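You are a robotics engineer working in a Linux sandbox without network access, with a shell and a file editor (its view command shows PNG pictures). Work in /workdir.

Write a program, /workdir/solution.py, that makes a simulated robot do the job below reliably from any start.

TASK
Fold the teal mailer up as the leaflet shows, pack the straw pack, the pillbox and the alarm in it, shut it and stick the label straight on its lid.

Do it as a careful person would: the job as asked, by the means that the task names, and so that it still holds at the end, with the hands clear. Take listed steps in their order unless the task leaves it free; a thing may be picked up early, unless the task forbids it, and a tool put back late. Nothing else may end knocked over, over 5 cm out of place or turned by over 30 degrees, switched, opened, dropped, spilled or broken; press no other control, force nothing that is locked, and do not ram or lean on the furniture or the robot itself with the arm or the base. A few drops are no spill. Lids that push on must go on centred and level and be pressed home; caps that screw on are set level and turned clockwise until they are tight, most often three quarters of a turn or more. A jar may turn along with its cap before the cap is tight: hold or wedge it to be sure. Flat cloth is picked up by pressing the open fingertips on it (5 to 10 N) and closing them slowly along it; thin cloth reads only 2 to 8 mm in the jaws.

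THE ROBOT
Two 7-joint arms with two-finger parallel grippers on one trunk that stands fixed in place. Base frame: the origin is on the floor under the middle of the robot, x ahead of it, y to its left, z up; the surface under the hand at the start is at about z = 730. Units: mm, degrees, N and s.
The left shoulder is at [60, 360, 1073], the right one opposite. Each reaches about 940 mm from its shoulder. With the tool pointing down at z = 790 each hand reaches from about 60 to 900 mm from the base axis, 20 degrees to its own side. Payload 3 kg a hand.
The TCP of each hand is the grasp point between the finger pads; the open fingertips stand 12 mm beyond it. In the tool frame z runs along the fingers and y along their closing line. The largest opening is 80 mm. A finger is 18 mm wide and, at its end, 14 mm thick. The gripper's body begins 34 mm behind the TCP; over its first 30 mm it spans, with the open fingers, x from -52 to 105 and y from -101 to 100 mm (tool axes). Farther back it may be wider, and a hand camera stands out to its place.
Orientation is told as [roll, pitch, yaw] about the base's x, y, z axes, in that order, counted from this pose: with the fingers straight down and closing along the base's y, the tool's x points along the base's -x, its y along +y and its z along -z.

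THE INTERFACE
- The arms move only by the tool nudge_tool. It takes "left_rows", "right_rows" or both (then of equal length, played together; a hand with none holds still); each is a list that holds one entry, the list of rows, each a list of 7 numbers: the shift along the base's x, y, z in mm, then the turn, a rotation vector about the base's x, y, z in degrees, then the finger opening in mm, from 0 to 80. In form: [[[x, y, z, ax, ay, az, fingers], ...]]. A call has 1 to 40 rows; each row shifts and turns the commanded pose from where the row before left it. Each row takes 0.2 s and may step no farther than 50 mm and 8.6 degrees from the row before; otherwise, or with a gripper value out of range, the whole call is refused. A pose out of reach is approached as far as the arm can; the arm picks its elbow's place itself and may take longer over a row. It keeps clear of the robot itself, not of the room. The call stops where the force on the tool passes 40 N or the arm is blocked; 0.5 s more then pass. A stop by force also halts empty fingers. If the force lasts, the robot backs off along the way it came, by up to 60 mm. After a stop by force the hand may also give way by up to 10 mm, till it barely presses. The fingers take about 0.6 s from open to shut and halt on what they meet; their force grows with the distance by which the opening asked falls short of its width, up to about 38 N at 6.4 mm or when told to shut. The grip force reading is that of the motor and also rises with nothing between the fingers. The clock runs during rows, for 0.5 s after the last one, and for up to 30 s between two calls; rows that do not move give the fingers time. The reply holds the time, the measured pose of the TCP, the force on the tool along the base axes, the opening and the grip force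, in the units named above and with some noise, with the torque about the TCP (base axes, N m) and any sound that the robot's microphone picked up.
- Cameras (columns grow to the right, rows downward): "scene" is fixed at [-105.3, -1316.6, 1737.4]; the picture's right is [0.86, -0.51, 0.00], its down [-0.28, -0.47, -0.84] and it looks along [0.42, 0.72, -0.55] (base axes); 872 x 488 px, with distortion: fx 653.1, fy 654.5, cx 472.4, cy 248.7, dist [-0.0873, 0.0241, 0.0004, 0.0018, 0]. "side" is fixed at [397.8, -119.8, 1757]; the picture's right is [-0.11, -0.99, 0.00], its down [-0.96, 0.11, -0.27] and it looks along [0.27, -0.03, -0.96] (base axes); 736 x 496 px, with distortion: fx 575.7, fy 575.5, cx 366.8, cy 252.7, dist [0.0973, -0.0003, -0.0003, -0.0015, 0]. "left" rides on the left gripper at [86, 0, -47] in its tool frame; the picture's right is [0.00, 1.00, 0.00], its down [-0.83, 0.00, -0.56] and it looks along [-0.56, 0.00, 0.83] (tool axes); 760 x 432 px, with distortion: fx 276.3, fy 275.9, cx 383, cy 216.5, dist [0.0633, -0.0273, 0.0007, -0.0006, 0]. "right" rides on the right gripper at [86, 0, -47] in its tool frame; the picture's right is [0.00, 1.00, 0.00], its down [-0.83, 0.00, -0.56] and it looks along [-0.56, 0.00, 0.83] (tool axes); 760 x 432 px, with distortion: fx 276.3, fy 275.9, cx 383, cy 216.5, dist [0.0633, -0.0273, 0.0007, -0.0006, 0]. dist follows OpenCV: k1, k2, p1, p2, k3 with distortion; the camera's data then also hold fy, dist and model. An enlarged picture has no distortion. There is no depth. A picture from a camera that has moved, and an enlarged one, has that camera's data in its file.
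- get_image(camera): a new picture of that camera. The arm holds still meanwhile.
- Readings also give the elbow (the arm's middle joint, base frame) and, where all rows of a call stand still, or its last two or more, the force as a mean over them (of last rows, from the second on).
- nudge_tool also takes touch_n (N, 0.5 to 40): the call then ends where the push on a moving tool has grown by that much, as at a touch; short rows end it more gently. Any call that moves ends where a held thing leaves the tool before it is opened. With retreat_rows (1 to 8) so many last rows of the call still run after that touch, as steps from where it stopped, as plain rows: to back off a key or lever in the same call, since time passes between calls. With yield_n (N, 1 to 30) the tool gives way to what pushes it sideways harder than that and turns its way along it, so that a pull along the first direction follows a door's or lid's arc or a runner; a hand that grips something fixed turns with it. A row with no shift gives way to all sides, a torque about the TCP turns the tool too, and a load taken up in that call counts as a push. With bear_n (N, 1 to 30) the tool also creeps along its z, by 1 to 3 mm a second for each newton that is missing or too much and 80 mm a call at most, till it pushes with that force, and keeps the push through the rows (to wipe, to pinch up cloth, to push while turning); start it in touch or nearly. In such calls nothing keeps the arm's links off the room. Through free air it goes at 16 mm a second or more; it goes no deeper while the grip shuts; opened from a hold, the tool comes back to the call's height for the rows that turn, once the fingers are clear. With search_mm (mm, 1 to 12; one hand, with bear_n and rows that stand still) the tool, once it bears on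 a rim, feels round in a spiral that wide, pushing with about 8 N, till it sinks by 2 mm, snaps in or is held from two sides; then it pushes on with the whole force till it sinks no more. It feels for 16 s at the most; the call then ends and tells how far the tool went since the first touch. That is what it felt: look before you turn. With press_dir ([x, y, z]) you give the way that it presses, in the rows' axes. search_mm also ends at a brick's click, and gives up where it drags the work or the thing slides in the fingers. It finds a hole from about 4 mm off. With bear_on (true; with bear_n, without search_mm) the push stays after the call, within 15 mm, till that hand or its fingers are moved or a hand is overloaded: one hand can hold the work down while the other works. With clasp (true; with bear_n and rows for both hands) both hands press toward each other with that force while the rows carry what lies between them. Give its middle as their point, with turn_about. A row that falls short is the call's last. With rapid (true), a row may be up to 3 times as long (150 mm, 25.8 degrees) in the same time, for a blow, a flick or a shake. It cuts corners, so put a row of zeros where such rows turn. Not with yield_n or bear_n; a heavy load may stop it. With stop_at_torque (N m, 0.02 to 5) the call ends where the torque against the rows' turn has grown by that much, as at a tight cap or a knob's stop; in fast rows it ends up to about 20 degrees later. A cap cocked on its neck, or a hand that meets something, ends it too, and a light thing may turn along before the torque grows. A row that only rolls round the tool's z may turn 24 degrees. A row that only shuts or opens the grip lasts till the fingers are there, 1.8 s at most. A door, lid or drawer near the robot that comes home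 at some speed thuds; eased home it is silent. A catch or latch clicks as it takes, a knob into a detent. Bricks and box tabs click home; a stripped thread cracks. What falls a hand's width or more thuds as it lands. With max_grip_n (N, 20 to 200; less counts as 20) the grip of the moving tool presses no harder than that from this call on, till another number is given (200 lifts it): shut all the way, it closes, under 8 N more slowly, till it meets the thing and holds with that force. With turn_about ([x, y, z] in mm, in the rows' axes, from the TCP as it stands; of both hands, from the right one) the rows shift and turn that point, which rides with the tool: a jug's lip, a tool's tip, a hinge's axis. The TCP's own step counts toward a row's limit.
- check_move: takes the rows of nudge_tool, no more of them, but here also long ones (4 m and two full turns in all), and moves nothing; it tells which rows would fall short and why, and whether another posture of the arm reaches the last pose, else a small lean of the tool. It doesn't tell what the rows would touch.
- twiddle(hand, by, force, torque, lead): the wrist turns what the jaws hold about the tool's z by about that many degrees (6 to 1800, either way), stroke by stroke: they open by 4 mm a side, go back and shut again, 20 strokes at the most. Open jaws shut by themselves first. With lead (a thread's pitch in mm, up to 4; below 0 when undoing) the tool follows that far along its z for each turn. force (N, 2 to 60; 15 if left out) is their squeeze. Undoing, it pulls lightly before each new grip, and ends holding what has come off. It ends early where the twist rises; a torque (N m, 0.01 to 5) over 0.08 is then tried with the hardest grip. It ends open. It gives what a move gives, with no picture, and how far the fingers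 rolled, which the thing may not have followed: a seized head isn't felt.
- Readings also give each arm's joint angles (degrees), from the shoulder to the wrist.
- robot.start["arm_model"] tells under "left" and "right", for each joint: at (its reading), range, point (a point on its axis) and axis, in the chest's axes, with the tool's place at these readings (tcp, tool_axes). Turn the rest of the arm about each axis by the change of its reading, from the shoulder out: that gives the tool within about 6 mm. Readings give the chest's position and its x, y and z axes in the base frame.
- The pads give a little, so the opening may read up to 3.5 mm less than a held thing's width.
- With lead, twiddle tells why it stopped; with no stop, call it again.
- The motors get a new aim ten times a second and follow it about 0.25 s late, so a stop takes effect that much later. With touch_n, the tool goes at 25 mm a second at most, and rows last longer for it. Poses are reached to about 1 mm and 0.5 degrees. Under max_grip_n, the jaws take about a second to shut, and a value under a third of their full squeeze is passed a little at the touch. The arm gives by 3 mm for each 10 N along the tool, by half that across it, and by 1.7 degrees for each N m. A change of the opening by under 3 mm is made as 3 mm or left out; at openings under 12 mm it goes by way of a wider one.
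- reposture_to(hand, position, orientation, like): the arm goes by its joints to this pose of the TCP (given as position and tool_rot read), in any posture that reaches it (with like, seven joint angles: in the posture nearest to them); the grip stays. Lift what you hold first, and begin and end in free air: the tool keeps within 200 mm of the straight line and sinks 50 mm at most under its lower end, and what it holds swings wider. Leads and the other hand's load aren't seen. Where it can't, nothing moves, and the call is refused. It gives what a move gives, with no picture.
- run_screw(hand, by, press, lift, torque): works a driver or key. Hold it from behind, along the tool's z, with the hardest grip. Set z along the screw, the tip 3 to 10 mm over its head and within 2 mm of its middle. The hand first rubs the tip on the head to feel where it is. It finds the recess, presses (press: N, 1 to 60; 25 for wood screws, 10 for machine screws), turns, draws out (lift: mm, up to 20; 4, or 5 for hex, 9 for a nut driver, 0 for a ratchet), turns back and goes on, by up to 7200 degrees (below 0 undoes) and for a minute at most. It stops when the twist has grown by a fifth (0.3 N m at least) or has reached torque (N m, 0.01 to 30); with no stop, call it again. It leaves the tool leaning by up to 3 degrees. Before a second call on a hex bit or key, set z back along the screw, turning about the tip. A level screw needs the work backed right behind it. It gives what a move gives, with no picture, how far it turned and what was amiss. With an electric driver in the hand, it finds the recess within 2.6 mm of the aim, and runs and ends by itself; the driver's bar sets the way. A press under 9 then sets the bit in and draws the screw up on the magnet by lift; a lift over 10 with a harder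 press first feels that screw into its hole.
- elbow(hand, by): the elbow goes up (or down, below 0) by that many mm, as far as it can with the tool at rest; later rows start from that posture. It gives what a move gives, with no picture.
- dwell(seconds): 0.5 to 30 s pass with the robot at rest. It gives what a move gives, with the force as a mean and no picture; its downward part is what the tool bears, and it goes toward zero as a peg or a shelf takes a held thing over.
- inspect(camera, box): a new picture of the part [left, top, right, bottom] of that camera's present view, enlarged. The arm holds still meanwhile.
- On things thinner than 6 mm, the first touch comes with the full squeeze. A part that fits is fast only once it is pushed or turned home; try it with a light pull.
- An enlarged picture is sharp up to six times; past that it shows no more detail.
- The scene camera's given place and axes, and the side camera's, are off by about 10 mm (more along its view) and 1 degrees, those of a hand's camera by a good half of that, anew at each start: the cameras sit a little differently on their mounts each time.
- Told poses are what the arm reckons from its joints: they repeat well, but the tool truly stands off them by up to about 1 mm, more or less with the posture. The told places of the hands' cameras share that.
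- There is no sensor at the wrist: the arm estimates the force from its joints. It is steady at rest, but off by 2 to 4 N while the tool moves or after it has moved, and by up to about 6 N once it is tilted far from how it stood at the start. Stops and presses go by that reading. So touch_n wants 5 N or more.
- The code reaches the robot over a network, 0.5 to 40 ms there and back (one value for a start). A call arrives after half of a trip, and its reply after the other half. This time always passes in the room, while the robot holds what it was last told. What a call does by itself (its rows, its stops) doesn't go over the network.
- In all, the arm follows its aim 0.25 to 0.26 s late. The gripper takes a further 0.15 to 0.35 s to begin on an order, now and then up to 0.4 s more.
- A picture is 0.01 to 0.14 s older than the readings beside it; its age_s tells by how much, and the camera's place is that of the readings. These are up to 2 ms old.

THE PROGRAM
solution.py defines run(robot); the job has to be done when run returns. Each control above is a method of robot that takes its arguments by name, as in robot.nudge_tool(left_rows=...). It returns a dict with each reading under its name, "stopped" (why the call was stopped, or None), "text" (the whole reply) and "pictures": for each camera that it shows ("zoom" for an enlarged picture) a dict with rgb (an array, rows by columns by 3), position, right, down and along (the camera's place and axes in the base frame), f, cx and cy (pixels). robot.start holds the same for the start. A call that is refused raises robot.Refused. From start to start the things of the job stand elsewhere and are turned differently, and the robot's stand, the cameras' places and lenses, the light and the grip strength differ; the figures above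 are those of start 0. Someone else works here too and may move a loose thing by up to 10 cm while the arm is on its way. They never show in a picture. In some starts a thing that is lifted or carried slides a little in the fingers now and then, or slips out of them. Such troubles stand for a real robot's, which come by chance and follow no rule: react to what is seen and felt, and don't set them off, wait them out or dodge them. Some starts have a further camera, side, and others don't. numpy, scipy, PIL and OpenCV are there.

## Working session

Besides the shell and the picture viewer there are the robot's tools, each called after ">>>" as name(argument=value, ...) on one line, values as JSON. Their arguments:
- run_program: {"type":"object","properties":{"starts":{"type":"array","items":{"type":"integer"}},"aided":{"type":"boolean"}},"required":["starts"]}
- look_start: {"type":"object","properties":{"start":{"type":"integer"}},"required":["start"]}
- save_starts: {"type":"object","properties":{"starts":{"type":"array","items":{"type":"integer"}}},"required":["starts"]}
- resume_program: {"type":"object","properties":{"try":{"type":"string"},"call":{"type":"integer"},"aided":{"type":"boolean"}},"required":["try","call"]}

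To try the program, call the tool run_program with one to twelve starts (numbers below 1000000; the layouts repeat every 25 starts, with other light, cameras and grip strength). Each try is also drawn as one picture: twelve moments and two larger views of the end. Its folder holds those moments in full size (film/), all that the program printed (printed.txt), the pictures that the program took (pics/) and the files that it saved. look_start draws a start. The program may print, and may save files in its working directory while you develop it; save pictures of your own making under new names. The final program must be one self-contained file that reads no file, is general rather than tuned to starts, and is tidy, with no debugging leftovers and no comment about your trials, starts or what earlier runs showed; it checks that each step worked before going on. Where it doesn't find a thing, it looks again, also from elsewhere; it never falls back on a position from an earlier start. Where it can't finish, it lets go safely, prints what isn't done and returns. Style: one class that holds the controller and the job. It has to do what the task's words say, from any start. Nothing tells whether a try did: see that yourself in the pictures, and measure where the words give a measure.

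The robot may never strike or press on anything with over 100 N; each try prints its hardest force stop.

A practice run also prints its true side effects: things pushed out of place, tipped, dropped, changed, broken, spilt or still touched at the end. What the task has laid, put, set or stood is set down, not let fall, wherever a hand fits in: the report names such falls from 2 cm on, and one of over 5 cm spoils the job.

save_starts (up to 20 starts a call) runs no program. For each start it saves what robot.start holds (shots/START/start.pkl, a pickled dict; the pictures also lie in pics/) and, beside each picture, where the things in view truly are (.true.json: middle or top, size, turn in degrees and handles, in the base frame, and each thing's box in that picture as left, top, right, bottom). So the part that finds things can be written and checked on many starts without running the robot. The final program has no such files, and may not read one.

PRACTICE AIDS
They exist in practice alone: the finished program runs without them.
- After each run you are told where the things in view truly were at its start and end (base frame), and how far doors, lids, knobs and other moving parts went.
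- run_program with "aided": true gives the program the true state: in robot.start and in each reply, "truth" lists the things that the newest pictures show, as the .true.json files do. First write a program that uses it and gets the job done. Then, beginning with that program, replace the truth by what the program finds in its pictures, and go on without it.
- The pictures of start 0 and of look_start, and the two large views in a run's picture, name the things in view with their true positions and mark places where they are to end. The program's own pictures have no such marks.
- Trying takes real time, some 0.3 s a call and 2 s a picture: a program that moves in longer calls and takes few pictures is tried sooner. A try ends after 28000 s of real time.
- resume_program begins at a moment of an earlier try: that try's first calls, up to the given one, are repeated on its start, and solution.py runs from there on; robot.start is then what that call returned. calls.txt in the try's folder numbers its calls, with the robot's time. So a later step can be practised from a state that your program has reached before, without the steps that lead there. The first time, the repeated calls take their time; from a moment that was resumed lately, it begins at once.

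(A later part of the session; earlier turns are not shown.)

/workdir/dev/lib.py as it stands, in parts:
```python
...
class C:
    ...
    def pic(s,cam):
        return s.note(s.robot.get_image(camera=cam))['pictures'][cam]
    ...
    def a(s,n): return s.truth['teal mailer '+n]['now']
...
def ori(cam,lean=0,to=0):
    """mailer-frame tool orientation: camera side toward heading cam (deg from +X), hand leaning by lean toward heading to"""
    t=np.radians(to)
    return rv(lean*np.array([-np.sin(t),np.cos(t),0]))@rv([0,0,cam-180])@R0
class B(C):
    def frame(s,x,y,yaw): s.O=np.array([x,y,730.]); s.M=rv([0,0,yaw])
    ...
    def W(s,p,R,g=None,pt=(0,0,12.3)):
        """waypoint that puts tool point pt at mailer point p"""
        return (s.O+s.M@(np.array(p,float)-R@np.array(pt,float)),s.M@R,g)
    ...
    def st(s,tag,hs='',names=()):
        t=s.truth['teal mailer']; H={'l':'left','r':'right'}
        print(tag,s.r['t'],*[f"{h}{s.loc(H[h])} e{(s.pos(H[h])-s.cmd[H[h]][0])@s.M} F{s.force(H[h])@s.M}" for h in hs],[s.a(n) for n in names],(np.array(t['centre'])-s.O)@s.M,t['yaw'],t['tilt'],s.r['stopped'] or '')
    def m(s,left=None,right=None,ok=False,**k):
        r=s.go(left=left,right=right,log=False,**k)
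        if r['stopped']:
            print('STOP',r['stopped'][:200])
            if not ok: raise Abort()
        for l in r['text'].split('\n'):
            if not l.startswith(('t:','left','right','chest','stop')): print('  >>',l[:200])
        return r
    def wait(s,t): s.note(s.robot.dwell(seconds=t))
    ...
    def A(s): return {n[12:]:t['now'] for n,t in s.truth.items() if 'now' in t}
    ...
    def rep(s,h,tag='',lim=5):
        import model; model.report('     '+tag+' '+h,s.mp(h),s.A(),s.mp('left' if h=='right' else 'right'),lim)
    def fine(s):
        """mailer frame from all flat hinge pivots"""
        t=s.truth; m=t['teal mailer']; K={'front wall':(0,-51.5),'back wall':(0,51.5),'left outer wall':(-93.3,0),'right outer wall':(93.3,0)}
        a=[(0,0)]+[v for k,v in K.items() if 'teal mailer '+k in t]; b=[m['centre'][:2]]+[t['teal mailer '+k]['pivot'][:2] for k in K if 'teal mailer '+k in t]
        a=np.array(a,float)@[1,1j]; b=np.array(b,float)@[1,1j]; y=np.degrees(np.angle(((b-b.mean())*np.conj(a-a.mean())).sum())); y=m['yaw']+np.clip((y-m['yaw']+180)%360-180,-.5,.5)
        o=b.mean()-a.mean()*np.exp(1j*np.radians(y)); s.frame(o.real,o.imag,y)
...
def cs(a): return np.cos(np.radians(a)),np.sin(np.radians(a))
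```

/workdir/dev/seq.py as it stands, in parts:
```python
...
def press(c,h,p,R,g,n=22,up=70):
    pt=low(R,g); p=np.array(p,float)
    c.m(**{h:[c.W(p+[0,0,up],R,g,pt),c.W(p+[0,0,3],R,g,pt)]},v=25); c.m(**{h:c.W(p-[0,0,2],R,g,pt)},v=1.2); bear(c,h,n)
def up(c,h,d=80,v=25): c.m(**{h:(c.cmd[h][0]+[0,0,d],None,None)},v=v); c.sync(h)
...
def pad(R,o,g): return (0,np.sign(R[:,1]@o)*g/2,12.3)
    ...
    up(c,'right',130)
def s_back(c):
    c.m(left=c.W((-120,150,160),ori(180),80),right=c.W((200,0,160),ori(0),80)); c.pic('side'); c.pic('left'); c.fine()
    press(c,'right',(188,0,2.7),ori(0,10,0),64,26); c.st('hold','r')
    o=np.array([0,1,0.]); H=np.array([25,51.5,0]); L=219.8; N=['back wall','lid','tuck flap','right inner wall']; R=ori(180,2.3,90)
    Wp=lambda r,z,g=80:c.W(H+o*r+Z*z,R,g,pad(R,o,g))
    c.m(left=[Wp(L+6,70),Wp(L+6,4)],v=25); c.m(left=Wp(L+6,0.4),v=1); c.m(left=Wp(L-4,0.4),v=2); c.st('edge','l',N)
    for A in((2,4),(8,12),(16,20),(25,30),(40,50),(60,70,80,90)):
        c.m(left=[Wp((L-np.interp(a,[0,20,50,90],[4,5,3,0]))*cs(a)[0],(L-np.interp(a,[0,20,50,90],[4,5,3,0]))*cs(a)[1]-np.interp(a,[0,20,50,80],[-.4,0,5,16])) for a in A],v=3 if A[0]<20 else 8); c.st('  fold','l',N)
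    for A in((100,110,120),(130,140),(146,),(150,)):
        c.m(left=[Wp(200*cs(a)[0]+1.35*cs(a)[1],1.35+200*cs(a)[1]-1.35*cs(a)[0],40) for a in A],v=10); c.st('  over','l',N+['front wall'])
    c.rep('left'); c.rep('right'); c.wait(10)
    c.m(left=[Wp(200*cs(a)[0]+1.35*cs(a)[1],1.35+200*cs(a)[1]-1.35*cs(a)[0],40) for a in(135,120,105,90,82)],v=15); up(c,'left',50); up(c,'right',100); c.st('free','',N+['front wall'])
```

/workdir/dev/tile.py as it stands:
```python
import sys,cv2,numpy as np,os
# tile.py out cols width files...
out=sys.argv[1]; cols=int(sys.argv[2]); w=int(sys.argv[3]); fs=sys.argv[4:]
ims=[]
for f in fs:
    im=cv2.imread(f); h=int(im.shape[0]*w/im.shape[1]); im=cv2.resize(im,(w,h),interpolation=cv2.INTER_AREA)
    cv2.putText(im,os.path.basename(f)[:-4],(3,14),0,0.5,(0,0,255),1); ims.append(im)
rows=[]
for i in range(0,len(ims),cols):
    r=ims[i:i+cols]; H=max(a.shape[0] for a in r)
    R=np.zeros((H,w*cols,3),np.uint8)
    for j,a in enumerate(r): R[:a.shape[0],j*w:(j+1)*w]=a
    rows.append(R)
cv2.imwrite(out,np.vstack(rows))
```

>>> resume_program(try="025_start6", call=8, aided=true)

```text
start 6: the program ran to its end; ended at 83 s after 32 calls; force stops 0; side effects: kit box right inner is still touched; picture: runs/026_start6/film.png
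truly, at the start (base frame, mm): teal mailer middle [420.0, -37.0, 731.0], turned -94.0 degrees; straw pack middle [598.0, 343.0, 738.0], turned -98.0 degrees; teal mailer inside top [424.0, -38.0, 733.0], turned -94.0 degrees; pillbox middle [693.0, 340.0, 738.0], turned 52.0 degrees; alarm middle [385.0, 362.0, 737.0], turned -114.0 degrees; label middle [622.0, -354.0, 805.0], turned -68.0 degrees; teal mailer left inner wall middle [432.0, 156.0, 731.0], turned to -0.0 degrees (shut 90.0, open 0.0); teal mailer back wall middle [503.0, -43.0, 731.0], turned to -0.0 degrees (shut 90.0, open 0.0); teal mailer right back ear middle [494.0, -155.0, 731.0], turned to 0.0 degrees (shut 90.0, open 0.0); teal mailer left wall top middle [430.0, 122.0, 731.0], turned to -0.0 degrees (shut 90.0, open 0.0); teal mailer right outer wall middle [412.0, -162.0, 731.0], turned to -0.0 degrees (shut 90.0, open 0.0); teal mailer lid middle [584.0, -48.0, 731.0], turned to -0.0 degrees (shut 90.0, open 0.0); teal mailer right lid wing middle [577.0, -153.0, 731.0], turned to 0.0 degrees (shut 90.0, open 0.0); teal mailer left outer wall middle [428.0, 87.0, 731.0], turned to -0.0 degrees (shut 90.0, open 0.0); teal mailer right wall top middle [410.0, -197.0, 731.0], turned to -0.0 degrees (shut 90.0, open 0.0); teal mailer front wall middle [337.0, -32.0, 731.0], turned to 0.0 degrees (shut 90.0, open 0.0)
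truly, at the end (base frame, mm): teal mailer middle [373.0, 0.0, 732.0], turned -91.0 degrees; straw pack middle [598.0, 343.0, 738.0], turned -98.0 degrees; teal mailer inside top [377.0, 0.0, 733.0], turned -91.0 degrees; pillbox middle [693.0, 340.0, 738.0], turned 52.0 degrees; alarm middle [385.0, 362.0, 737.0], turned -114.0 degrees; label middle [622.0, -354.0, 805.0], turned -68.0 degrees; teal mailer right inner wall middle [368.0, -193.0, 731.0], turned to 0.8 degrees (shut 90.0, open 0.0); teal mailer right wall top middle [369.0, -159.0, 731.0], turned to -0.7 degrees (shut 90.0, open 0.0); teal mailer right outer wall middle [370.0, -125.0, 732.0], turned to -0.0 degrees (shut 90.0, open 0.0); teal mailer right front ear middle [314.0, -111.0, 761.0], turned to -5.6 degrees (shut 90.0, open 0.0); teal mailer right back ear middle [452.0, -114.0, 732.0], turned to 0.2 degrees (shut 90.0, open 0.0); teal mailer right lid wing middle [535.0, -108.0, 732.0], turned to 0.0 degrees (shut 90.0, open 0.0); teal mailer front wall middle [318.0, 2.0, 763.0], turned to 84.5 degrees (shut 90.0, open 0.0); teal mailer back wall middle [456.0, -1.0, 732.0], turned to 0.0 degrees (shut 90.0, open 0.0); teal mailer lid middle [537.0, -3.0, 732.0], turned to 0.4 degrees (shut 90.0, open 0.0); teal mailer left back ear middle [457.0, 111.0, 732.0], turned to 0.0 degrees (shut 90.0, open 0.0)
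truly, parts that move: teal mailer left inner wall turns from 90 (shut) to 0 (open) degrees: -0 at the start, -0 to -0 on the way, -0 at the end; teal mailer back wall turns from 90 (shut) to 0 (open) degrees: -0 at the start, -0 to 2.4 on the way, 0 at the end; teal mailer right back ear turns from 90 (shut) to 0 (open) degrees: 0 at the start, 0 to 0.3 on the way, 0.2 at the end; teal mailer left wall top turns from 90 (shut) to 0 (open) degrees: -0 at the start, -0 to -0 on the way, -0 at the end; teal mailer right outer wall turns from 90 (shut) to 0 (open) degrees: -0 at the start, -0.1 to -0 on the way, -0 at the end; teal mailer lid turns from 90 (shut) to 0 (open) degrees: -0 at the start, -0 to 2.7 on the way, 0.4 at the end; teal mailer right lid wing turns from 90 (shut) to 0 (open) degrees: 0 at the start, 0 to 0 on the way, 0 at the end; teal mailer left outer wall turns from 90 (shut) to 0 (open) degrees: -0 at the start, -0 to -0 on the way, 0 at the end
hold 22.3 r[98.7 24.2  4.5] e[0. 0. 0.] F[ 3.9 -8.  25.6] [] [0.4 0.2 1. ] -91.0 0 
down 26.4 l[-58.4 -81.7   7.8] e[-0.4  0.4  1.1] F[-1.2 -0.7  0.5] [] [-0.6  0.2  1. ] -91.0 0 
edge 27.9 l[-59.1 -74.3   8. ] e[-1.1 -1.2  1.3] F[-2.6 -3.2 -0.8] [0.2] [-0.6  1.2  2. ] -91.0 0 
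  fold 29.2 l[-59.5 -72.2  16.1] e[-1.5 -1.6  0.7] F[-2.6 -5.  -2.2] [7.7] [-0.6  2.2  2. ] -91.0 0 
  fold 30.9 l[-59.5 -68.9  28.3] e[-1.4 -1.9  0.2] F[-4.3 -5.  -2. ] [14.9] [-0.6  3.2  3. ] -91.0 1 
  fold 33.6 l[-59.4 -54.2  52.2] e[-1.3 -1.6 -0.1] F[-3.7 -6.3 -0.6] [45.5] [-1.6  4.2  2. ] -92.0 0 
  fold 35.9 l[-59.4 -37.6  54.3] e[-1.4 -0.7  1.1] F[-2.1 -3.8 -0.5] [84.0] [-1.7  5.2  2. ] -92.0 0 
over 39.8 l[-58.8   5.1  32.4] e[-0.8 -1.4  4.4] F[-3.1 -5.2 12. ] r[98.3 26.8  4.6] e[-0.3  2.5  0.1] F[ 1.1 -1.6 25.5] [141.4, -12.3, -12.3] [-1.7  5.2  1. ] -92.0 0 
      left f-/front wall -2.8
      right f+/right outer wall -0.1; f-/floor -0.1; f+/table 2.3; f-/table 2.4; f+/right wall top 3.3
free 53.6 [84.6] [-1.7  5.2  2. ] -92.0 0 
hold 63.3 r[179.1   0.9   3.8] e[0. 0. 0.] F[-1.9  0.4 25.4] [] [0.6 0.2 2. ] -92.0 0 
edge 68.9 l[ 21.4 229.3   3.7] e[-3.6  1.9  1.7] F[-1.8  4.4  0.1] [0.2, 0.3, -0.0, 0.7] [ 0.6 -0.8  2. ] -91.0 0 
  fold 70.6 l[ 21.1 228.3  18.6] e[-3.9  1.6  1.6] F[-1.3  5.   1. ] [2.4, 2.7, 0.1, 0.7] [ 0.7 -1.8  2. ] -91.0 0 
  fold 73.1 l[ 23.  220.2  47.4] e[-2.  -1.9  0.9] F[ 0.2 -2.2 -0.7] [0.0, 0.4, 1.0, 0.8] [ 0.7 -2.8  2. ] -91.0 0 
  fold 75.6 l[ 23.  211.8  76.1] e[-1.9 -1.6  1. ] F[-1.9 -2.  -0.2] [0.0, 0.4, 1.0, 0.8] [ 0.7 -1.8  2. ] -91.0 0 
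  fold 77.3 l[ 22.8 196.7 108.9] e[-2.2 -1.5  1.2] F[-1.2 -0.7 -0.1] [0.0, 0.4, 1.0, 0.8] [ 0.7 -1.8  2. ] -91.0 0 
  fold 79.8 l[ 22.8 149.1 162.7] e[-2.2 -1.8  0. ] F[-0.  -1.8  0.1] [0.0, 0.4, 1.0, 0.8] [ 0.7 -1.8  2. ] -91.0 0 
SHORT left  row 14 (row 14: the arm would meet the other arm; short by 4.0 mm and 0.0 degrees)
```

```bash
cd /workdir; tail -14 runs/026_start6/calls.txt
python3 - <<'E'
s=open('dev/seq.py').read()
i=s.index('def s_back')
s=s[:i]+'''def s_back(c):
    c.m(left=c.W((-120,200,160),ori(180),80),right=c.W((120,-15,160),ori(-90),80)); c.pic('side'); c.pic('left'); c.fine()
    press(c,'right',(10,-12,2.7),ori(-90),80,24,110); c.st('hold','r')
    o=np.array([0,1,0.]); H=np.array([0,51.5,0]); L=219.8; N=['back wall','lid','tuck flap']; R=ori(180,2.3,90)
    Wp=lambda r,z,g=80:c.W(H+o*r+Z*z,R,g,pad(R,o,g))
    c.m(left=[Wp(L+6,70),Wp(L+6,4)],v=25); c.m(left=Wp(L+6,0),v=1); c.m(left=Wp(L-4,0),v=2); c.st('edge','l',N)
    for A in((2,4),(6,8),(12,16),(20,25),(30,40),(50,)):
        c.m(left=[Wp((L-np.interp(a,[0,8,20,50],[4,5,5,4]))*cs(a)[0],(L-np.interp(a,[0,8,20,50],[4,5,5,4]))*cs(a)[1]-np.interp(a,[0,4,20,50],[0,1,4,6])) for a in A],v=3 if A[0]<20 else 8); c.st('  fold','l',N)
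    c.m(left=[Wp(L*cs(a)[0],L*cs(a)[1]-6) for a in(40,30)]+[Wp(L+10,70),Wp(L+10,120)],v=12); c.st('free','l',N)
    up(c,'right',110); c.m(right=c.W((200,0,120),ori(0),64))
def s_back2(c):
    c.pic('side'); c.pic('left'); c.fine()
    press(c,'right',(192,0,2.7),ori(0,10,0),64,24); c.st('hold','r')
    o=np.array([0,1,0.]); H=np.array([-35,51.5,0]); L=219.8; N=['back wall','lid','tuck flap']; R=ori(180,0,90)
    Wp=lambda r,z,g=80:c.W(H+o*r+Z*z,R,g,pad(R,o,g)); a0=c.a('back wall')+c.a('lid')*.7
    c.m(left=[Wp(L+10,120),Wp(L+10,L*cs(a0)[1]-22),Wp(L*cs(a0)[0]+2,L*cs(a0)[1]-22)],v=15)
    for A in((40,50),(60,70,80,90)):
        c.m(left=[Wp((L-3)*cs(a)[0],(L-3)*cs(a)[1]-22) for a in A],v=12); c.st('  fold','l',N)
    for A in((100,110,120),(130,140),(146,),(150,),(154,)):
        c.m(left=[Wp(195*cs(a)[0]+1.35*cs(a)[1],1.35+195*cs(a)[1]-1.35*cs(a)[0],40) for a in A],v=10); c.st('  over','l',N+['front wall','left back ear'])
    c.rep('left'); c.rep('right'); c.wait(10)
    c.m(left=[Wp(195*cs(a)[0]+1.35*cs(a)[1],1.35+195*cs(a)[1]-1.35*cs(a)[0],40) for a in(135,120,105,90,78)],v=15); up(c,'left',60); up(c,'right',100); c.st('free','',N+['front wall','left back ear'])
'''
open('dev/seq.py','w').write(s)
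E
cat > solution.py <<'E'
import sys,time; sys.path.insert(0,'/workdir/dev')
from seq import *
def run(robot):
    c=B(robot); c.frame(370,0,-91)
    try:
        s_back(c); s_back2(c)
    except Abort: pass
    c.pic('scene')
E
```

```text
27 58.2 s get_image
28 60.1 s nudge_tool
29 61.6 s nudge_tool
30 63.3 s nudge_tool
31 66.0 s nudge_tool
32 67.3 s nudge_tool
33 68.9 s nudge_tool
34 70.6 s nudge_tool
35 73.1 s nudge_tool
36 75.6 s nudge_tool
37 77.3 s nudge_tool
38 79.8 s nudge_tool
39 83.1 s nudge_tool
40 83.1 s get_image
```

>>> resume_program(try="026_start6", call=24, aided=true)

```text
start 6: the program ran to its end; ended at 62 s after 2 calls; force stops 0; side effects: none; picture: runs/027_start6/film.png
truly, at the start (base frame, mm): teal mailer middle [420.0, -37.0, 731.0], turned -94.0 degrees; straw pack middle [598.0, 343.0, 738.0], turned -98.0 degrees; teal mailer inside top [424.0, -38.0, 733.0], turned -94.0 degrees; pillbox middle [693.0, 340.0, 738.0], turned 52.0 degrees; alarm middle [385.0, 362.0, 737.0], turned -114.0 degrees; label middle [622.0, -354.0, 805.0], turned -68.0 degrees; teal mailer left inner wall middle [432.0, 156.0, 731.0], turned to -0.0 degrees (shut 90.0, open 0.0); teal mailer back wall middle [503.0, -43.0, 731.0], turned to -0.0 degrees (shut 90.0, open 0.0); teal mailer right back ear middle [494.0, -155.0, 731.0], turned to 0.0 degrees (shut 90.0, open 0.0); teal mailer left wall top middle [430.0, 122.0, 731.0], turned to -0.0 degrees (shut 90.0, open 0.0); teal mailer right outer wall middle [412.0, -162.0, 731.0], turned to -0.0 degrees (shut 90.0, open 0.0); teal mailer lid middle [584.0, -48.0, 731.0], turned to -0.0 degrees (shut 90.0, open 0.0); teal mailer right lid wing middle [577.0, -153.0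, 731.0], turned to 0.0 degrees (shut 90.0, open 0.0); teal mailer left outer wall middle [428.0, 87.0, 731.0], turned to -0.0 degrees (shut 90.0, open 0.0); teal mailer right wall top middle [410.0, -197.0, 731.0], turned to -0.0 degrees (shut 90.0, open 0.0); teal mailer front wall middle [337.0, -32.0, 731.0], turned to 0.0 degrees (shut 90.0, open 0.0)
truly, at the end (base frame, mm): teal mailer middle [375.0, 1.0, 732.0], turned -92.0 degrees; straw pack middle [598.0, 343.0, 738.0], turned -98.0 degrees; teal mailer inside top [379.0, 0.0, 733.0], turned -92.0 degrees; pillbox middle [693.0, 340.0, 738.0], turned 52.0 degrees; alarm middle [385.0, 362.0, 737.0], turned -114.0 degrees; label middle [622.0, -354.0, 805.0], turned -68.0 degrees; teal mailer right front ear middle [315.0, -110.0, 761.0], turned to -5.6 degrees (shut 90.0, open 0.0); teal mailer left back ear middle [460.0, 110.0, 732.0], turned to 0.1 degrees (shut 90.0, open 0.0); teal mailer right outer wall middle [371.0, -124.0, 732.0], turned to -0.0 degrees (shut 90.0, open 0.0); teal mailer left lid wing middle [542.0, 100.0, 732.0], turned to 0.0 degrees (shut 90.0, open 0.0); teal mailer right wall top middle [370.0, -159.0, 732.0], turned to 0.7 degrees (shut 90.0, open 0.0); teal mailer right inner wall middle [369.0, -193.0, 732.0], turned to -0.0 degrees (shut 90.0, open 0.0); teal mailer front wall middle [320.0, 2.0, 763.0], turned to 84.6 degrees (shut 90.0, open 0.0); teal mailer right back ear middle [453.0, -115.0, 732.0], turned to 0.3 degrees (shut 90.0, open 0.0); teal mailer back wall middle [458.0, -2.0, 732.0], turned to 0.0 degrees (shut 90.0, open 0.0); teal mailer lid middle [539.0, -5.0, 732.0], turned to -0.0 degrees (shut 90.0, open 0.0)
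truly, parts that move: teal mailer left inner wall turns from 90 (shut) to 0 (open) degrees: -0 at the start, -0 to -0 on the way, -0 at the end; teal mailer back wall turns from 90 (shut) to 0 (open) degrees: -0 at the start, -0 to 1.5 on the way, 0 at the end; teal mailer right back ear turns from 90 (shut) to 0 (open) degrees: 0 at the start, 0 to 0.3 on the way, 0.3 at the end; teal mailer left wall top turns from 90 (shut) to 0 (open) degrees: -0 at the start, -0 to -0 on the way, -0 at the end; teal mailer right outer wall turns from 90 (shut) to 0 (open) degrees: -0 at the start, -0.1 to -0 on the way, -0 at the end; teal mailer lid turns from 90 (shut) to 0 (open) degrees: -0 at the start, -0 to -0 on the way, -0 at the end; teal mailer right lid wing turns from 90 (shut) to 0 (open) degrees: 0 at the start, 0 to 0 on the way, 0 at the end; teal mailer left outer wall turns from 90 (shut) to 0 (open) degrees: -0 at the start, -0 to -0 on the way, 0 at the end
SHORT right row 16 (row 16: joint 2, 7 at its end (1 is at the shoulder); short by 1.0 mm and 3.0 degrees)
```

```bash
cd /workdir; sed -i "s/def s_back(c):/def s_back(c):\n    c.m(right=c.W((130,0,160),ori(0),80))/" dev/seq.py
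```

```text
(no output)
```

>>> resume_program(try="026_start6", call=24, aided=true)

```text
start 6: the program ran to its end; ended at 81 s after 16 calls; force stops 1, the hardest at 40 N; side effects: kit box is still touched; picture: runs/028_start6/film.png
truly, at the start (base frame, mm): teal mailer middle [420.0, -37.0, 731.0], turned -94.0 degrees; straw pack middle [598.0, 343.0, 738.0], turned -98.0 degrees; teal mailer inside top [424.0, -38.0, 733.0], turned -94.0 degrees; pillbox middle [693.0, 340.0, 738.0], turned 52.0 degrees; alarm middle [385.0, 362.0, 737.0], turned -114.0 degrees; label middle [622.0, -354.0, 805.0], turned -68.0 degrees; teal mailer left inner wall middle [432.0, 156.0, 731.0], turned to -0.0 degrees (shut 90.0, open 0.0); teal mailer back wall middle [503.0, -43.0, 731.0], turned to -0.0 degrees (shut 90.0, open 0.0); teal mailer right back ear middle [494.0, -155.0, 731.0], turned to 0.0 degrees (shut 90.0, open 0.0); teal mailer left wall top middle [430.0, 122.0, 731.0], turned to -0.0 degrees (shut 90.0, open 0.0); teal mailer right outer wall middle [412.0, -162.0, 731.0], turned to -0.0 degrees (shut 90.0, open 0.0); teal mailer lid middle [584.0, -48.0, 731.0], turned to -0.0 degrees (shut 90.0, open 0.0); teal mailer right lid wing middle [577.0, -153.0, 731.0], turned to 0.0 degrees (shut 90.0, open 0.0); teal mailer left outer wall middle [428.0, 87.0, 731.0], turned to -0.0 degrees (shut 90.0, open 0.0); teal mailer right wall top middle [410.0, -197.0, 731.0], turned to -0.0 degrees (shut 90.0, open 0.0); teal mailer front wall middle [337.0, -32.0, 731.0], turned to 0.0 degrees (shut 90.0, open 0.0)
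truly, at the end (base frame, mm): teal mailer middle [374.0, 1.0, 731.0], turned -92.0 degrees; straw pack middle [598.0, 343.0, 738.0], turned -98.0 degrees; teal mailer inside top [378.0, 1.0, 733.0], turned -92.0 degrees; pillbox middle [693.0, 340.0, 738.0], turned 52.0 degrees; alarm middle [385.0, 362.0, 737.0], turned -114.0 degrees; label middle [622.0, -354.0, 805.0], turned -68.0 degrees; teal mailer front wall middle [320.0, 2.0, 763.0], turned to 84.5 degrees (shut 90.0, open 0.0); teal mailer back wall middle [457.0, -2.0, 731.0], turned to 0.0 degrees (shut 90.0, open 0.0); teal mailer right front ear middle [315.0, -110.0, 761.0], turned to -5.6 degrees (shut 90.0, open 0.0); teal mailer tuck flap middle [616.0, -6.0, 733.0], turned to 0.4 degrees (shut 90.0, open 0.0); teal mailer right outer wall middle [371.0, -124.0, 732.0], turned to 0.0 degrees (shut 90.0, open 0.0); teal mailer lid middle [539.0, -4.0, 732.0], turned to 0.5 degrees (shut 90.0, open 0.0); teal mailer left front ear middle [321.0, 115.0, 761.0], turned to -5.6 degrees (shut 90.0, open 0.0); teal mailer left outer wall middle [378.0, 126.0, 732.0], turned to 0.1 degrees (shut 90.0, open 0.0); teal mailer right back ear middle [453.0, -114.0, 732.0], turned to 0.2 degrees (shut 90.0, open 0.0); teal mailer right wall top middle [370.0, -159.0, 732.0], turned to 0.7 degrees (shut 90.0, open 0.0)
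truly, parts that move: teal mailer left inner wall turns from 90 (shut) to 0 (open) degrees: -0 at the start, -0 to -0 on the way, -0 at the end; teal mailer back wall turns from 90 (shut) to 0 (open) degrees: -0 at the start, -0 to 11.5 on the way, 0 at the end; teal mailer right back ear turns from 90 (shut) to 0 (open) degrees: 0 at the start, 0 to 0.3 on the way, 0.2 at the end; teal mailer left wall top turns from 90 (shut) to 0 (open) degrees: -0 at the start, -0 to -0 on the way, -0 at the end; teal mailer right outer wall turns from 90 (shut) to 0 (open) degrees: -0 at the start, -0 to -0 on the way, 0 at the end; teal mailer lid turns from 90 (shut) to 0 (open) degrees: -0 at the start, -0 to 14.9 on the way, 0.5 at the end; teal mailer right lid wing turns from 90 (shut) to 0 (open) degrees: 0 at the start, 0 to 0 on the way, 0 at the end; teal mailer left outer wall turns from 90 (shut) to 0 (open) degrees: -0 at the start, -0 to 0.1 on the way, 0.1 at the end
hold 66.8 r[  9.  -10.9   2.5] e[0. 0. 0.] F[ 4.5 -5.6 25.2] [] [-0.4  0.2  1. ] -92.0 0 
edge 72.2 l[  0.2 230.4   3.2] e[0.2 2.9 1.6] F[0.1 6.1 0.4] [0.2, 0.3, -0.0] [-0.4  0.2  1. ] -92.0 0 
  fold 73.9 l[ -0.6 229.6  16.3] e[-0.6  3.1  0.7] F[-0.4  7.5  0.6] [2.0, 2.6, 0.0] [-0.4  0.2  1. ] -92.0 0 
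  fold 75.6 l[ -0.4 228.1  30.7] e[-0.4  3.7  1. ] F[-1.   5.9  0.2] [3.7, 5.0, 1.3] [-0.4  0.2  1. ] -92.0 0 
  fold 78.1 l[ -0.4 221.7  58.9] e[-0.4  3.5  1.3] F[-1.3  4.8  0.8] [7.1, 9.8, 4.3] [-0.4  0.2  1. ] -92.0 0 
  fold 79.6 l[ -0.4 209.4  89.7] e[-0.4  2.9  1.6] F[-0.9  4.1  1.1] [11.5, 14.9, 6.7] [-0.4  0.2  1. ] -92.0 0 
STOP stopped in row 4 (right hand): the force on the tool passed its limit at 40 N (the readings are from after the stop); the commanded pose is now the measured one
```

```bash
cd /workdir; ls runs/028_start6/pics runs/028_start6/film; python3 dev/tile.py /tmp/t.png 2 700 $(ls runs/028_start6/pics/*scene.png | tail -1) $(ls runs/028_start6/film/* | tail -1)
```

```text
runs/028_start6/film:
00_54s.png
01_61s.png
02_61s.png
03_67s.png
04_67s.png
05_72s.png
06_72s.png
07_78s.png
08_78s.png
09_81s.png
10_81s.png
11_81s.png

runs/028_start6/pics:
039_side.json
039_side.png
040_left.json
040_left.png
055_scene.json
055_scene.png
```

View /tmp/t.png

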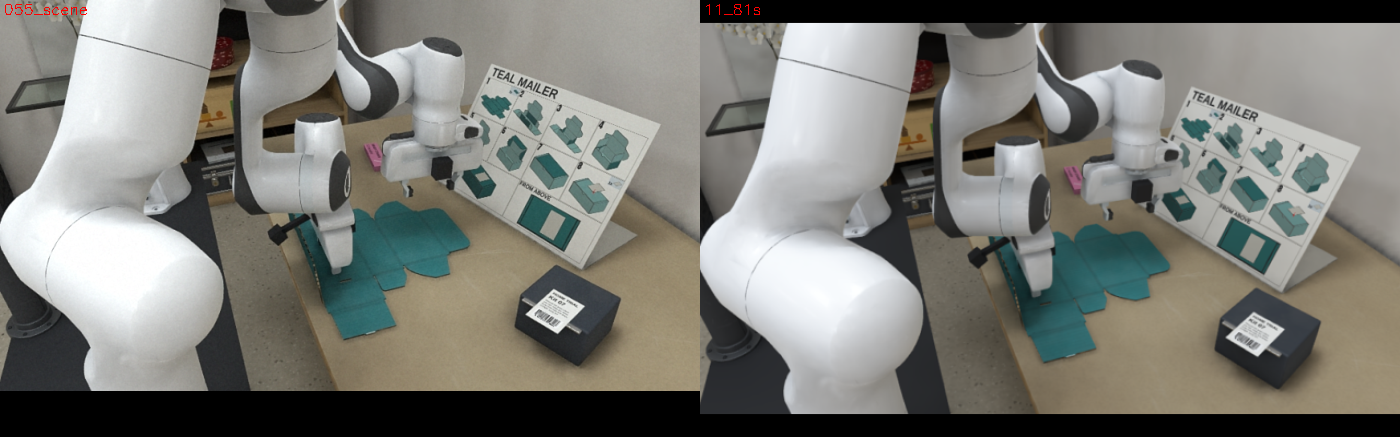

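```bash
cd /workdir; python3 - <<'E'
s=open('dev/seq.py').read()
i=s.index('def s_back')
s=s[:i]+'''def s_back(c):
    c.m(right=c.W((130,0,160),ori(0),80))
    c.m(left=c.W((-120,200,160),ori(-90),70),right=c.W((120,-15,160),ori(-90),80)); c.pic('side'); c.pic('left'); c.fine()
    press(c,'right',(10,-12,2.7),ori(-90),80,18,110); c.st('hold','r')
    o=np.array([0,1,0.]); H=np.array([0,51.5,0]); L=219.8; N=['back wall','lid','tuck flap']
    Wp=lambda r,z,lean=0,d=0,p=0:c.W(H+o*r+Z*z,ori(-90,lean,90),70,(9-p,0,12.3-d))
    c.m(left=[Wp(L+6,70),Wp(L+6,4)],v=25); c.m(left=Wp(L+6,-1),v=1); c.m(left=Wp(L-3.5,-1),v=2); c.st('edge','l',N)
    K=[0,4,8,14,20,40,60]
    def Wa(a): return Wp(L*cs(a)[0],L*cs(a)[1],np.interp(a,K,[0,6,14,22,24,22,15]),np.interp(a,K,[1,2,6,12,18,22,22]),np.interp(a,K,[3.5,4,4,3,2,1,1]))
    for A in((2,4),(6,8),(11,14),(20,25),(30,40),(50,60)):
        c.m(left=[Wa(a) for a in A],v=3 if A[0]<20 else 8,w=2); c.st('  fold','l',N)
    c.m(left=[Wa(a) for a in(50,40,30,22)]+[Wp(L+15,60,20),Wp(L+15,140,10)],v=12); c.st('free','l',N)
    up(c,'right',110); c.m(right=c.W((200,0,120),ori(0),64))
def s_back2(c):
    c.pic('side'); c.pic('left'); c.fine()
    press(c,'right',(192,0,2.7),ori(0,10,0),64,20); c.st('hold','r')
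    o=np.array([0,1,0.]); H=np.array([-35,51.5,1.35]); L=219.8; N=['back wall','lid','tuck flap']
    Wp=lambda r,z,lean=0,d=0,p=0:c.W(H+o*r+Z*z,ori(-90,lean,90),30,(9-p,0,12.3-d))
    Wa=lambda a,r,lean,d=0:Wp(r*cs(a)[0]+1.35*cs(a)[1],r*cs(a)[1]-1.35*cs(a)[0],lean,d); a0=c.a('back wall')+c.a('lid')*.7
    c.m(left=[Wp(L*cs(a0)[0]+22,140,20),Wa(a0,L+18,20,24),Wa(a0+3,L,20,24)],v=15)
    for A in((40,50),(60,70,80,90)):
        c.m(left=[Wa(a,L,20,24) for a in A],v=12); c.st('  fold','l',N)
    for A in(((100,180,20),(110,140,20),(120,90,15)),((130,55,10),(140,55,5)),((146,55,0),),((150,55,0),),((154,55,0),)):
        c.m(left=[Wa(*a) for a in A],v=10 if A[0][0]<125 else 4); c.st('  over','l',N+['front wall','left back ear'])
    c.rep('left'); c.rep('right'); c.wait(10)
    c.m(left=[Wa(*a) for a in((135,55,10),(120,55,20),(105,55,25),(90,55,30),(70,55,30))],v=6); up(c,'left',120); up(c,'right',100); c.st('free','',N+['front wall','left back ear'])
'''
open('dev/seq.py','w').write(s)
E
```

```text
(no output)
```

>>> resume_program(try="026_start6", call=24, aided=true)

```text
start 6: the program ran to its end; ended at 102 s after 26 calls; force stops 1, the hardest at 40 N; side effects: kit box right inner is still touched; picture: runs/029_start6/film.png
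truly, at the start (base frame, mm): teal mailer middle [420.0, -37.0, 731.0], turned -94.0 degrees; straw pack middle [598.0, 343.0, 738.0], turned -98.0 degrees; teal mailer inside top [424.0, -38.0, 733.0], turned -94.0 degrees; pillbox middle [693.0, 340.0, 738.0], turned 52.0 degrees; alarm middle [385.0, 362.0, 737.0], turned -114.0 degrees; label middle [622.0, -354.0, 805.0], turned -68.0 degrees; teal mailer left inner wall middle [432.0, 156.0, 731.0], turned to -0.0 degrees (shut 90.0, open 0.0); teal mailer back wall middle [503.0, -43.0, 731.0], turned to -0.0 degrees (shut 90.0, open 0.0); teal mailer right back ear middle [494.0, -155.0, 731.0], turned to 0.0 degrees (shut 90.0, open 0.0); teal mailer left wall top middle [430.0, 122.0, 731.0], turned to -0.0 degrees (shut 90.0, open 0.0); teal mailer right outer wall middle [412.0, -162.0, 731.0], turned to -0.0 degrees (shut 90.0, open 0.0); teal mailer lid middle [584.0, -48.0, 731.0], turned to -0.0 degrees (shut 90.0, open 0.0); teal mailer right lid wing middle [577.0, -153.0, 731.0], turned to 0.0 degrees (shut 90.0, open 0.0); teal mailer left outer wall middle [428.0, 87.0, 731.0], turned to -0.0 degrees (shut 90.0, open 0.0); teal mailer right wall top middle [410.0, -197.0, 731.0], turned to -0.0 degrees (shut 90.0, open 0.0); teal mailer front wall middle [337.0, -32.0, 731.0], turned to 0.0 degrees (shut 90.0, open 0.0)
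truly, at the end (base frame, mm): teal mailer middle [374.0, 1.0, 732.0], turned -92.0 degrees; straw pack middle [598.0, 343.0, 738.0], turned -98.0 degrees; teal mailer inside top [377.0, 1.0, 733.0], turned -92.0 degrees; pillbox middle [693.0, 340.0, 738.0], turned 52.0 degrees; alarm middle [385.0, 362.0, 737.0], turned -114.0 degrees; label middle [622.0, -354.0, 805.0], turned -68.0 degrees; teal mailer right inner wall middle [368.0, -192.0, 731.0], turned to 0.3 degrees (shut 90.0, open 0.0); teal mailer right wall top middle [369.0, -159.0, 731.0], turned to -0.3 degrees (shut 90.0, open 0.0); teal mailer right outer wall middle [370.0, -124.0, 732.0], turned to 0.0 degrees (shut 90.0, open 0.0); teal mailer tuck flap middle [615.0, -6.0, 744.0], turned to 11.2 degrees (shut 90.0, open 0.0); teal mailer right front ear middle [314.0, -109.0, 761.0], turned to -5.6 degrees (shut 90.0, open 0.0); teal mailer right back ear middle [452.0, -114.0, 732.0], turned to 0.2 degrees (shut 90.0, open 0.0); teal mailer lid middle [538.0, -4.0, 734.0], turned to 3.0 degrees (shut 90.0, open 0.0); teal mailer left lid wing middle [541.0, 101.0, 734.0], turned to 0.0 degrees (shut 90.0, open 0.0); leaflet middle [837.0, -2.0, 863.0], turned -76.0 degrees; teal mailer right lid wing middle [534.0, -109.0, 734.0], turned to 0.0 degrees (shut 90.0, open 0.0)
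truly, parts that move: teal mailer left inner wall turns from 90 (shut) to 0 (open) degrees: -0 at the start, -0 to -0 on the way, -0 at the end; teal mailer back wall turns from 90 (shut) to 0 (open) degrees: -0 at the start, -0 to 2.9 on the way, -0 at the end; teal mailer right back ear turns from 90 (shut) to 0 (open) degrees: 0 at the start, 0 to 0.3 on the way, 0.2 at the end; teal mailer left wall top turns from 90 (shut) to 0 (open) degrees: -0 at the start, -0 to -0 on the way, -0 at the end; teal mailer right outer wall turns from 90 (shut) to 0 (open) degrees: -0 at the start, -0 to -0 on the way, 0 at the end; teal mailer lid turns from 90 (shut) to 0 (open) degrees: -0 at the start, -0 to 18.9 on the way, 3 at the end; teal mailer right lid wing turns from 90 (shut) to 0 (open) degrees: 0 at the start, 0 to 0 on the way, 0 at the end; teal mailer left outer wall turns from 90 (shut) to 0 (open) degrees: -0 at the start, -0 to -0 on the way, 0 at the end
hold 67.0 r[  9.4 -10.6   2.5] e[0. 0. 0.] F[ 2.3 -4.  17.9] [] [-0.4  0.2  1. ] -92.0 0 
edge 72.8 l[  0.3 279.2   0.3] e[0.3 2.3 1.3] F[0.4 6.2 0.9] [0.0, -0.0, -0.0] [-0.4  0.2  1. ] -92.0 0 
  fold 74.5 l[ -1.2 278.   14.3] e[-1.2  2.4  1.4] F[-0.6  6.4  0.9] [2.1, 2.5, 0.0] [-0.4 -0.8  1. ] -92.0 0 
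  fold 75.8 l[ -1.1 276.   25.6] e[-1.2  3.4  2.1] F[-0.2 10.   1.1] [2.8, 5.5, 1.6] [-0.4 -0.8  1. ] -92.0 0 
  fold 77.5 l[ -1.1 270.9  42.8] e[-1.1  5.   3.1] F[-0.8 12.6  2.4] [2.9, 9.9, 8.0] [-0.3 -1.8  1. ] -92.0 0 
  fold 79.2 l[ -0.8 252.5  74.6] e[-0.8  2.6  2. ] F[-1.5  6.4  2.4] [1.0, 18.9, 27.6] [-0.3 -1.8  1. ] -92.0 0 
  fold 81.3 l[ -0.2 218.6 118.8] e[-0.2 -0.5  0.9] F[-0.3 -1.8  0.5] [-0.0, 3.0, 11.2] [-0.3 -1.8  1. ] -92.0 0 
  fold 83.8 l[ -0.4 163.2 168. ] e[-0.3 -0.2  1. ] F[-0.8 -1.5  0.1] [-0.0, 3.0, 11.2] [-0.3 -1.8  1. ] -92.0 0 
free 89.5 l[ -0.6 295.2 137.9] e[-0.5  0.  -0.6] F[-0.1 -1.6  0.2] [-0.0, 3.0, 11.2] [-0.4 -0.8  1. ] -92.0 0 
hold 98.7 r[182.8   1.    3.9] e[0. 0. 0.] F[-0.3 -1.5 18.7] [] [0.4 0.4 2. ] -92.0 0 
STOP stopped in row 14 (left hand): the force on the tool passed its limit at 40 N (the readings are from after the stop); the commanded pose is now the measured one
```

```bash
cd /workdir
python3 - <<'E'
s=open('dev/seq.py').read()
i=s.index("    K=[0,4,8,14,20,40,60]"); j=s.index("    up(c,'right',110)")
s=s[:i]+'''    for P in([(215.5,14,5),(212.4,26,10)],[(206,43,15)],[(198,60,18)],[(190,76,20)],[(200,58,15),(212,35,10),(219,22,8),(232,18,8)]):
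        c.m(left=[Wp(*p) for p in P],v=3,w=2); c.st('  curl','l',N)
    c.m(left=[Wp(232,10,25),Wp(210,10,25)],v=3); c.st('  wedge','l',N)
    def Wa(a): return Wp((L-3)*cs(a)[0],(L-3)*cs(a)[1],np.interp(a,[40,60],[25,18]),22)
    for A in((10,),(15,20),(25,30),(40,50),(60,)):
        c.m(left=[Wa(a) for a in A],v=4 if A[0]<20 else 8,w=2); c.st('  fold','l',N)
    c.m(left=[Wa(a) for a in(50,40,30,22)]+[Wp(L+15,60,20),Wp(L+15,140,10)],v=12); c.st('free','l',N)
'''+s[j:]
s=s.replace("ori(-90),80,18,110)","ori(-90),80,21,110)")
open('dev/seq.py','w').write(s)
E
```

```text
(no output)
```

>>> resume_program(try="026_start6", call=24, aided=true)

```text
start 6: the program ran to its end; ended at 149 s after 42 calls; force stops 0; side effects: none; picture: runs/030_start6/film.png
truly, at the start (base frame, mm): teal mailer middle [420.0, -37.0, 731.0], turned -94.0 degrees; straw pack middle [598.0, 343.0, 738.0], turned -98.0 degrees; teal mailer inside top [424.0, -38.0, 733.0], turned -94.0 degrees; pillbox middle [693.0, 340.0, 738.0], turned 52.0 degrees; alarm middle [385.0, 362.0, 737.0], turned -114.0 degrees; label middle [622.0, -354.0, 805.0], turned -68.0 degrees; teal mailer left inner wall middle [432.0, 156.0, 731.0], turned to -0.0 degrees (shut 90.0, open 0.0); teal mailer back wall middle [503.0, -43.0, 731.0], turned to -0.0 degrees (shut 90.0, open 0.0); teal mailer right back ear middle [494.0, -155.0, 731.0], turned to 0.0 degrees (shut 90.0, open 0.0); teal mailer left wall top middle [430.0, 122.0, 731.0], turned to -0.0 degrees (shut 90.0, open 0.0); teal mailer right outer wall middle [412.0, -162.0, 731.0], turned to -0.0 degrees (shut 90.0, open 0.0); teal mailer lid middle [584.0, -48.0, 731.0], turned to -0.0 degrees (shut 90.0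, open 0.0); teal mailer right lid wing middle [577.0, -153.0, 731.0], turned to 0.0 degrees (shut 90.0, open 0.0); teal mailer left outer wall middle [428.0, 87.0, 731.0], turned to -0.0 degrees (shut 90.0, open 0.0); teal mailer right wall top middle [410.0, -197.0, 731.0], turned to -0.0 degrees (shut 90.0, open 0.0); teal mailer front wall middle [337.0, -32.0, 731.0], turned to 0.0 degrees (shut 90.0, open 0.0)
truly, at the end (base frame, mm): teal mailer middle [374.0, 1.0, 732.0], turned -92.0 degrees; straw pack middle [598.0, 343.0, 738.0], turned -98.0 degrees; teal mailer inside top [378.0, 1.0, 733.0], turned -92.0 degrees; pillbox middle [693.0, 340.0, 738.0], turned 52.0 degrees; alarm middle [385.0, 362.0, 737.0], turned -114.0 degrees; label middle [622.0, -354.0, 805.0], turned -68.0 degrees; teal mailer tuck flap middle [416.0, 0.0, 875.0], turned to -1.5 degrees (shut 90.0, open 0.0); teal mailer right inner wall middle [369.0, -192.0, 732.0], turned to 0.5 degrees (shut 90.0, open 0.0); teal mailer lid middle [454.0, -1.0, 808.0], turned to 88.7 degrees (shut 90.0, open 0.0); teal mailer right wall top middle [370.0, -158.0, 732.0], turned to -0.5 degrees (shut 90.0, open 0.0); teal mailer right lid wing middle [453.0, -106.0, 808.0], turned to -3.9 degrees (shut 90.0, open 0.0); teal mailer left lid wing middle [460.0, 104.0, 809.0], turned to -8.6 degrees (shut 90.0, open 0.0); teal mailer right outer wall middle [371.0, -124.0, 732.0], turned to 0.0 degrees (shut 90.0, open 0.0); teal mailer right front ear middle [307.0, -109.0, 759.0], turned to -5.6 degrees (shut 90.0, open 0.0); teal mailer right back ear middle [448.0, -113.0, 747.0], turned to 0.2 degrees (shut 90.0, open 0.0); teal mailer back wall middle [453.0, -1.0, 748.0], turned to 31.6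 degrees (shut 90.0, open 0.0)
truly, parts that move: teal mailer left inner wall turns from 90 (shut) to 0 (open) degrees: -0 at the start, -0 to -0 on the way, -0 at the end; teal mailer back wall turns from 90 (shut) to 0 (open) degrees: -0 at the start, -0 to 73 on the way, 31.6 at the end; teal mailer right back ear turns from 90 (shut) to 0 (open) degrees: 0 at the start, 0 to 0.3 on the way, 0.2 at the end; teal mailer left wall top turns from 90 (shut) to 0 (open) degrees: -0 at the start, -0 to -0 on the way, -0 at the end; teal mailer right outer wall turns from 90 (shut) to 0 (open) degrees: -0 at the start, -0.4 to -0 on the way, 0 at the end; teal mailer lid turns from 90 (shut) to 0 (open) degrees: -0 at the start, -0 to 143.3 on the way, 88.7 at the end; teal mailer right lid wing turns from 90 (shut) to 0 (open) degrees: 0 at the start, -15.7 to 0 on the way, -3.9 at the end; teal mailer left outer wall turns from 90 (shut) to 0 (open) degrees: -0 at the start, -0 to -0 on the way, 0 at the end
 0 
  curl 74.9 l[ -1.2 276.4  26.8] e[-1.1  3.5  2.3] F[-1.4  9.8  0.1] [2.5, 5.5, 2.4] [-0.4 -0.8  1. ] -92.0 0 
  curl 76.6 l[ -1.2 271.6  43.9] e[-1.1  5.2  3.2] F[-0.7 11.8  2.4] [2.5, 10.1, 8.5] [-1.4 -0.8  1. ] -92.0 0 
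  curl 78.5 l[ -1.1 263.6  61.4] e[-1.1  5.4  4.2] F[-1.4 11.2  4.2] [0.7, 17.2, 15.2] [-1.3 -1.8  1. ] -92.0 0 
  curl 80.2 l[ -0.7 253.1  75.2] e[-0.7  3.   2.3] F[-3.2  5.9  3.4] [0.6, 19.6, 26.8] [-1.3 -1.8  1. ] -92.0 0 
  curl 85.9 l[ -0.4 291.2  17.8] e[-0.4 -1.2  1.1] F[-1.4 -2.1  1.3] [-0.0, 5.3, 9.8] [-1.4 -0.8  1. ] -92.0 0 
  wedge 88.8 l[  0.  269.5   7. ] e[ 0.1 -0.2  0.9] F[-1.4 -1.4  1.8] [0.0, 5.3, 9.8] [-1.4 -0.8  1. ] -92.0 0 
  fold 89.9 l[ -0.7 266.4  17.1] e[-0.6  2.5  3.2] F[1.9 5.4 1.9] [-0.0, 7.0, 16.0] [-1.4 -0.8  1. ] -92.0 0 
  fold 92.4 l[ -0.3 255.6  52.1] e[-0.3  1.4  1.7] F[-0.8  1.2  0.2] [4.3, 14.0, 17.8] [-1.4 -0.8  1. ] -92.0 0 
  fold 94.1 l[ -0.1 238.6  85.6] e[-0.   0.4  1. ] F[-0.2  1.7  1.2] [11.1, 18.5, 18.5] [-1.4 -0.8  1. ] -92.0 0 
  fold 96.7 l[ -0.3 191.9 143. ] e[-0.3  0.7  0.6] F[-0.2  0.6 -0.2] [27.0, 25.1, 16.8] [-1.4 -0.8  1. ] -92.0 0 
  fold 98.2 l[ -0.7 162.7 165. ] e[-0.6  1.   1. ] F[ 0.1  0.9 -0.8] [37.6, 25.5, 15.8] [-1.4 -0.8  1. ] -92.0 0 
free 103.9 l[ -0.6 295.1 139.2] e[-0.5 -0.1  0.7] F[-1.3 -2.4  0.9] [13.4, 25.5, 10.9] [-1.4 -0.8  1. ] -92.0 0 
hold 113.2 r[183.7   0.9   4. ] e[0. 0. 0.] F[-1.7 -2.7 18.9] [] [-0.2 -1.4  2. ] -91.0 0 
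  fold 118.5 l[-36.  193.7 143.4] e[-1.  -0.4  0.2] F[-1.   0.3  0.5] [30.9, 20.4, 14.3] [-0.2 -1.4  2. ] -91.0 0 
  fold 122.2 l[-36.4  53.7 196.2] e[-1.4  0.5  0.7] F[ 0.3 -0.3 -0.3] [73.0, 23.0, 14.3] [-0.2 -1.4  2. ] -91.0 0 
  over 125.8 l[-36.5  16.3  78.4] e[-1.5 -0.   0.8] F[-1.7 -1.4  1.8] [45.8, 113.6, 10.9, 84.5, 0.0] [-0.2 -1.4  1. ] -91.0 0 
  over 128.8 l[-36.5  18.8  42.3] e[-1.5 -0.5  5.4] F[-2.7 -4.6 12.9] [44.4, 140.1, 7.1, 70.5, 0.0] [-0.2 -1.4  1. ] -91.0 0 
  over 129.8 l[-36.6  17.2  39.6] e[-1.6  1.4  6.4] F[-2.  -3.5 14.6] [47.1, 140.8, 3.5, 63.2, 0.0] [-0.2 -1.4  1. ] -91.0 0 
  over 130.5 l[-36.5  15.2  37.2] e[-1.5  1.6  7.2] F[-1.1 -3.5 16.8] [50.3, 141.6, -2.6, 55.6, 0.0] [-0.2 -1.4  1. ] -91.0 0 
  over 131.3 l[-36.4  12.8  34.5] e[-1.5  1.   7.8] F[-1.8 -3.8 18.3] [54.5, 142.3, -11.6, 48.0, 0.0] [-0.2 -1.4  1. ] -91.0 0 
      left f+/lid 0.5; f-/lid 0.6
      right f-/right inner wall 0.1; f+/right inner wall 0.2; f+/table 2.4; f-/table 2.5
free 148.7 [31.6, 88.7, -1.5, 47.7, 0.0] [ 0.8 -1.4  2. ] -92.0 0
```

```bash
cd /workdir; python3 - <<'E'
s=open('dev/seq.py').read()
i=s.index("    c.m(left=[Wp(L*cs(a0)[0]+22")
s=s[:i]+'''    c.m(left=[Wp(L+15,140,20),Wa(22,L+12,22,22),Wa(28,L-6,22,22)],v=15)
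    for A in((40,50),(60,70,80,90)):
        c.m(left=[Wa(a,L-6,22,22) for a in A],v=14); c.st('  fold','l',N)
    for A in(((100,190,24),(112,190,26),(124,188,28)),((128,150,28),(128,100,28)),((126,52,28),(138,52,20)),((146,52,12),),((151,52,10),),((155,52,10),)):
        c.m(left=[Wa(*a) for a in A],v=14 if A[0][1]>60 else 5); c.st('  over','l',N+['front wall','left back ear'])
    c.rep('left'); c.rep('right'); c.wait(10)
    c.m(left=[Wa(*a) for a in((138,52,20),(126,60,28),(126,100,28),(122,150,28),(112,195,26),(95,195,24),(80,205,20))],v=12); up(c,'left',50); up(c,'right',100); c.pic('side'); c.pic('scene'); print(c.A())
'''
s=s.replace("for A in((10,),(15,20),(25,30),(40,50),(60,)):","for A in((10,15,20),(25,30,40,50,60)):").replace("for P in([(215.5,14,5),(212.4,26,10)],[(206,43,15)],[(198,60,18)],[(190,76,20)],","for P in([(215.5,14,5),(212.4,26,10),(206,43,15),(198,60,18),(190,76,20)],")
open('dev/seq.py','w').write(s)
E
grep -n "get_image" runs/030_start6/calls.txt | tail -5
cat > solution.py <<'E'
import sys,time; sys.path.insert(0,'/workdir/dev')
from seq import *
def run(robot):
    c=B(robot); c.frame(374,0,-92)
    try:
        s_back2(c)
    except Abort: c.pic('scene')
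E
```

```text
27:27 61.1 s get_image
28:28 61.1 s get_image
49:49 108.4 s get_image
50:50 108.4 s get_image
66:66 148.7 s get_image
```

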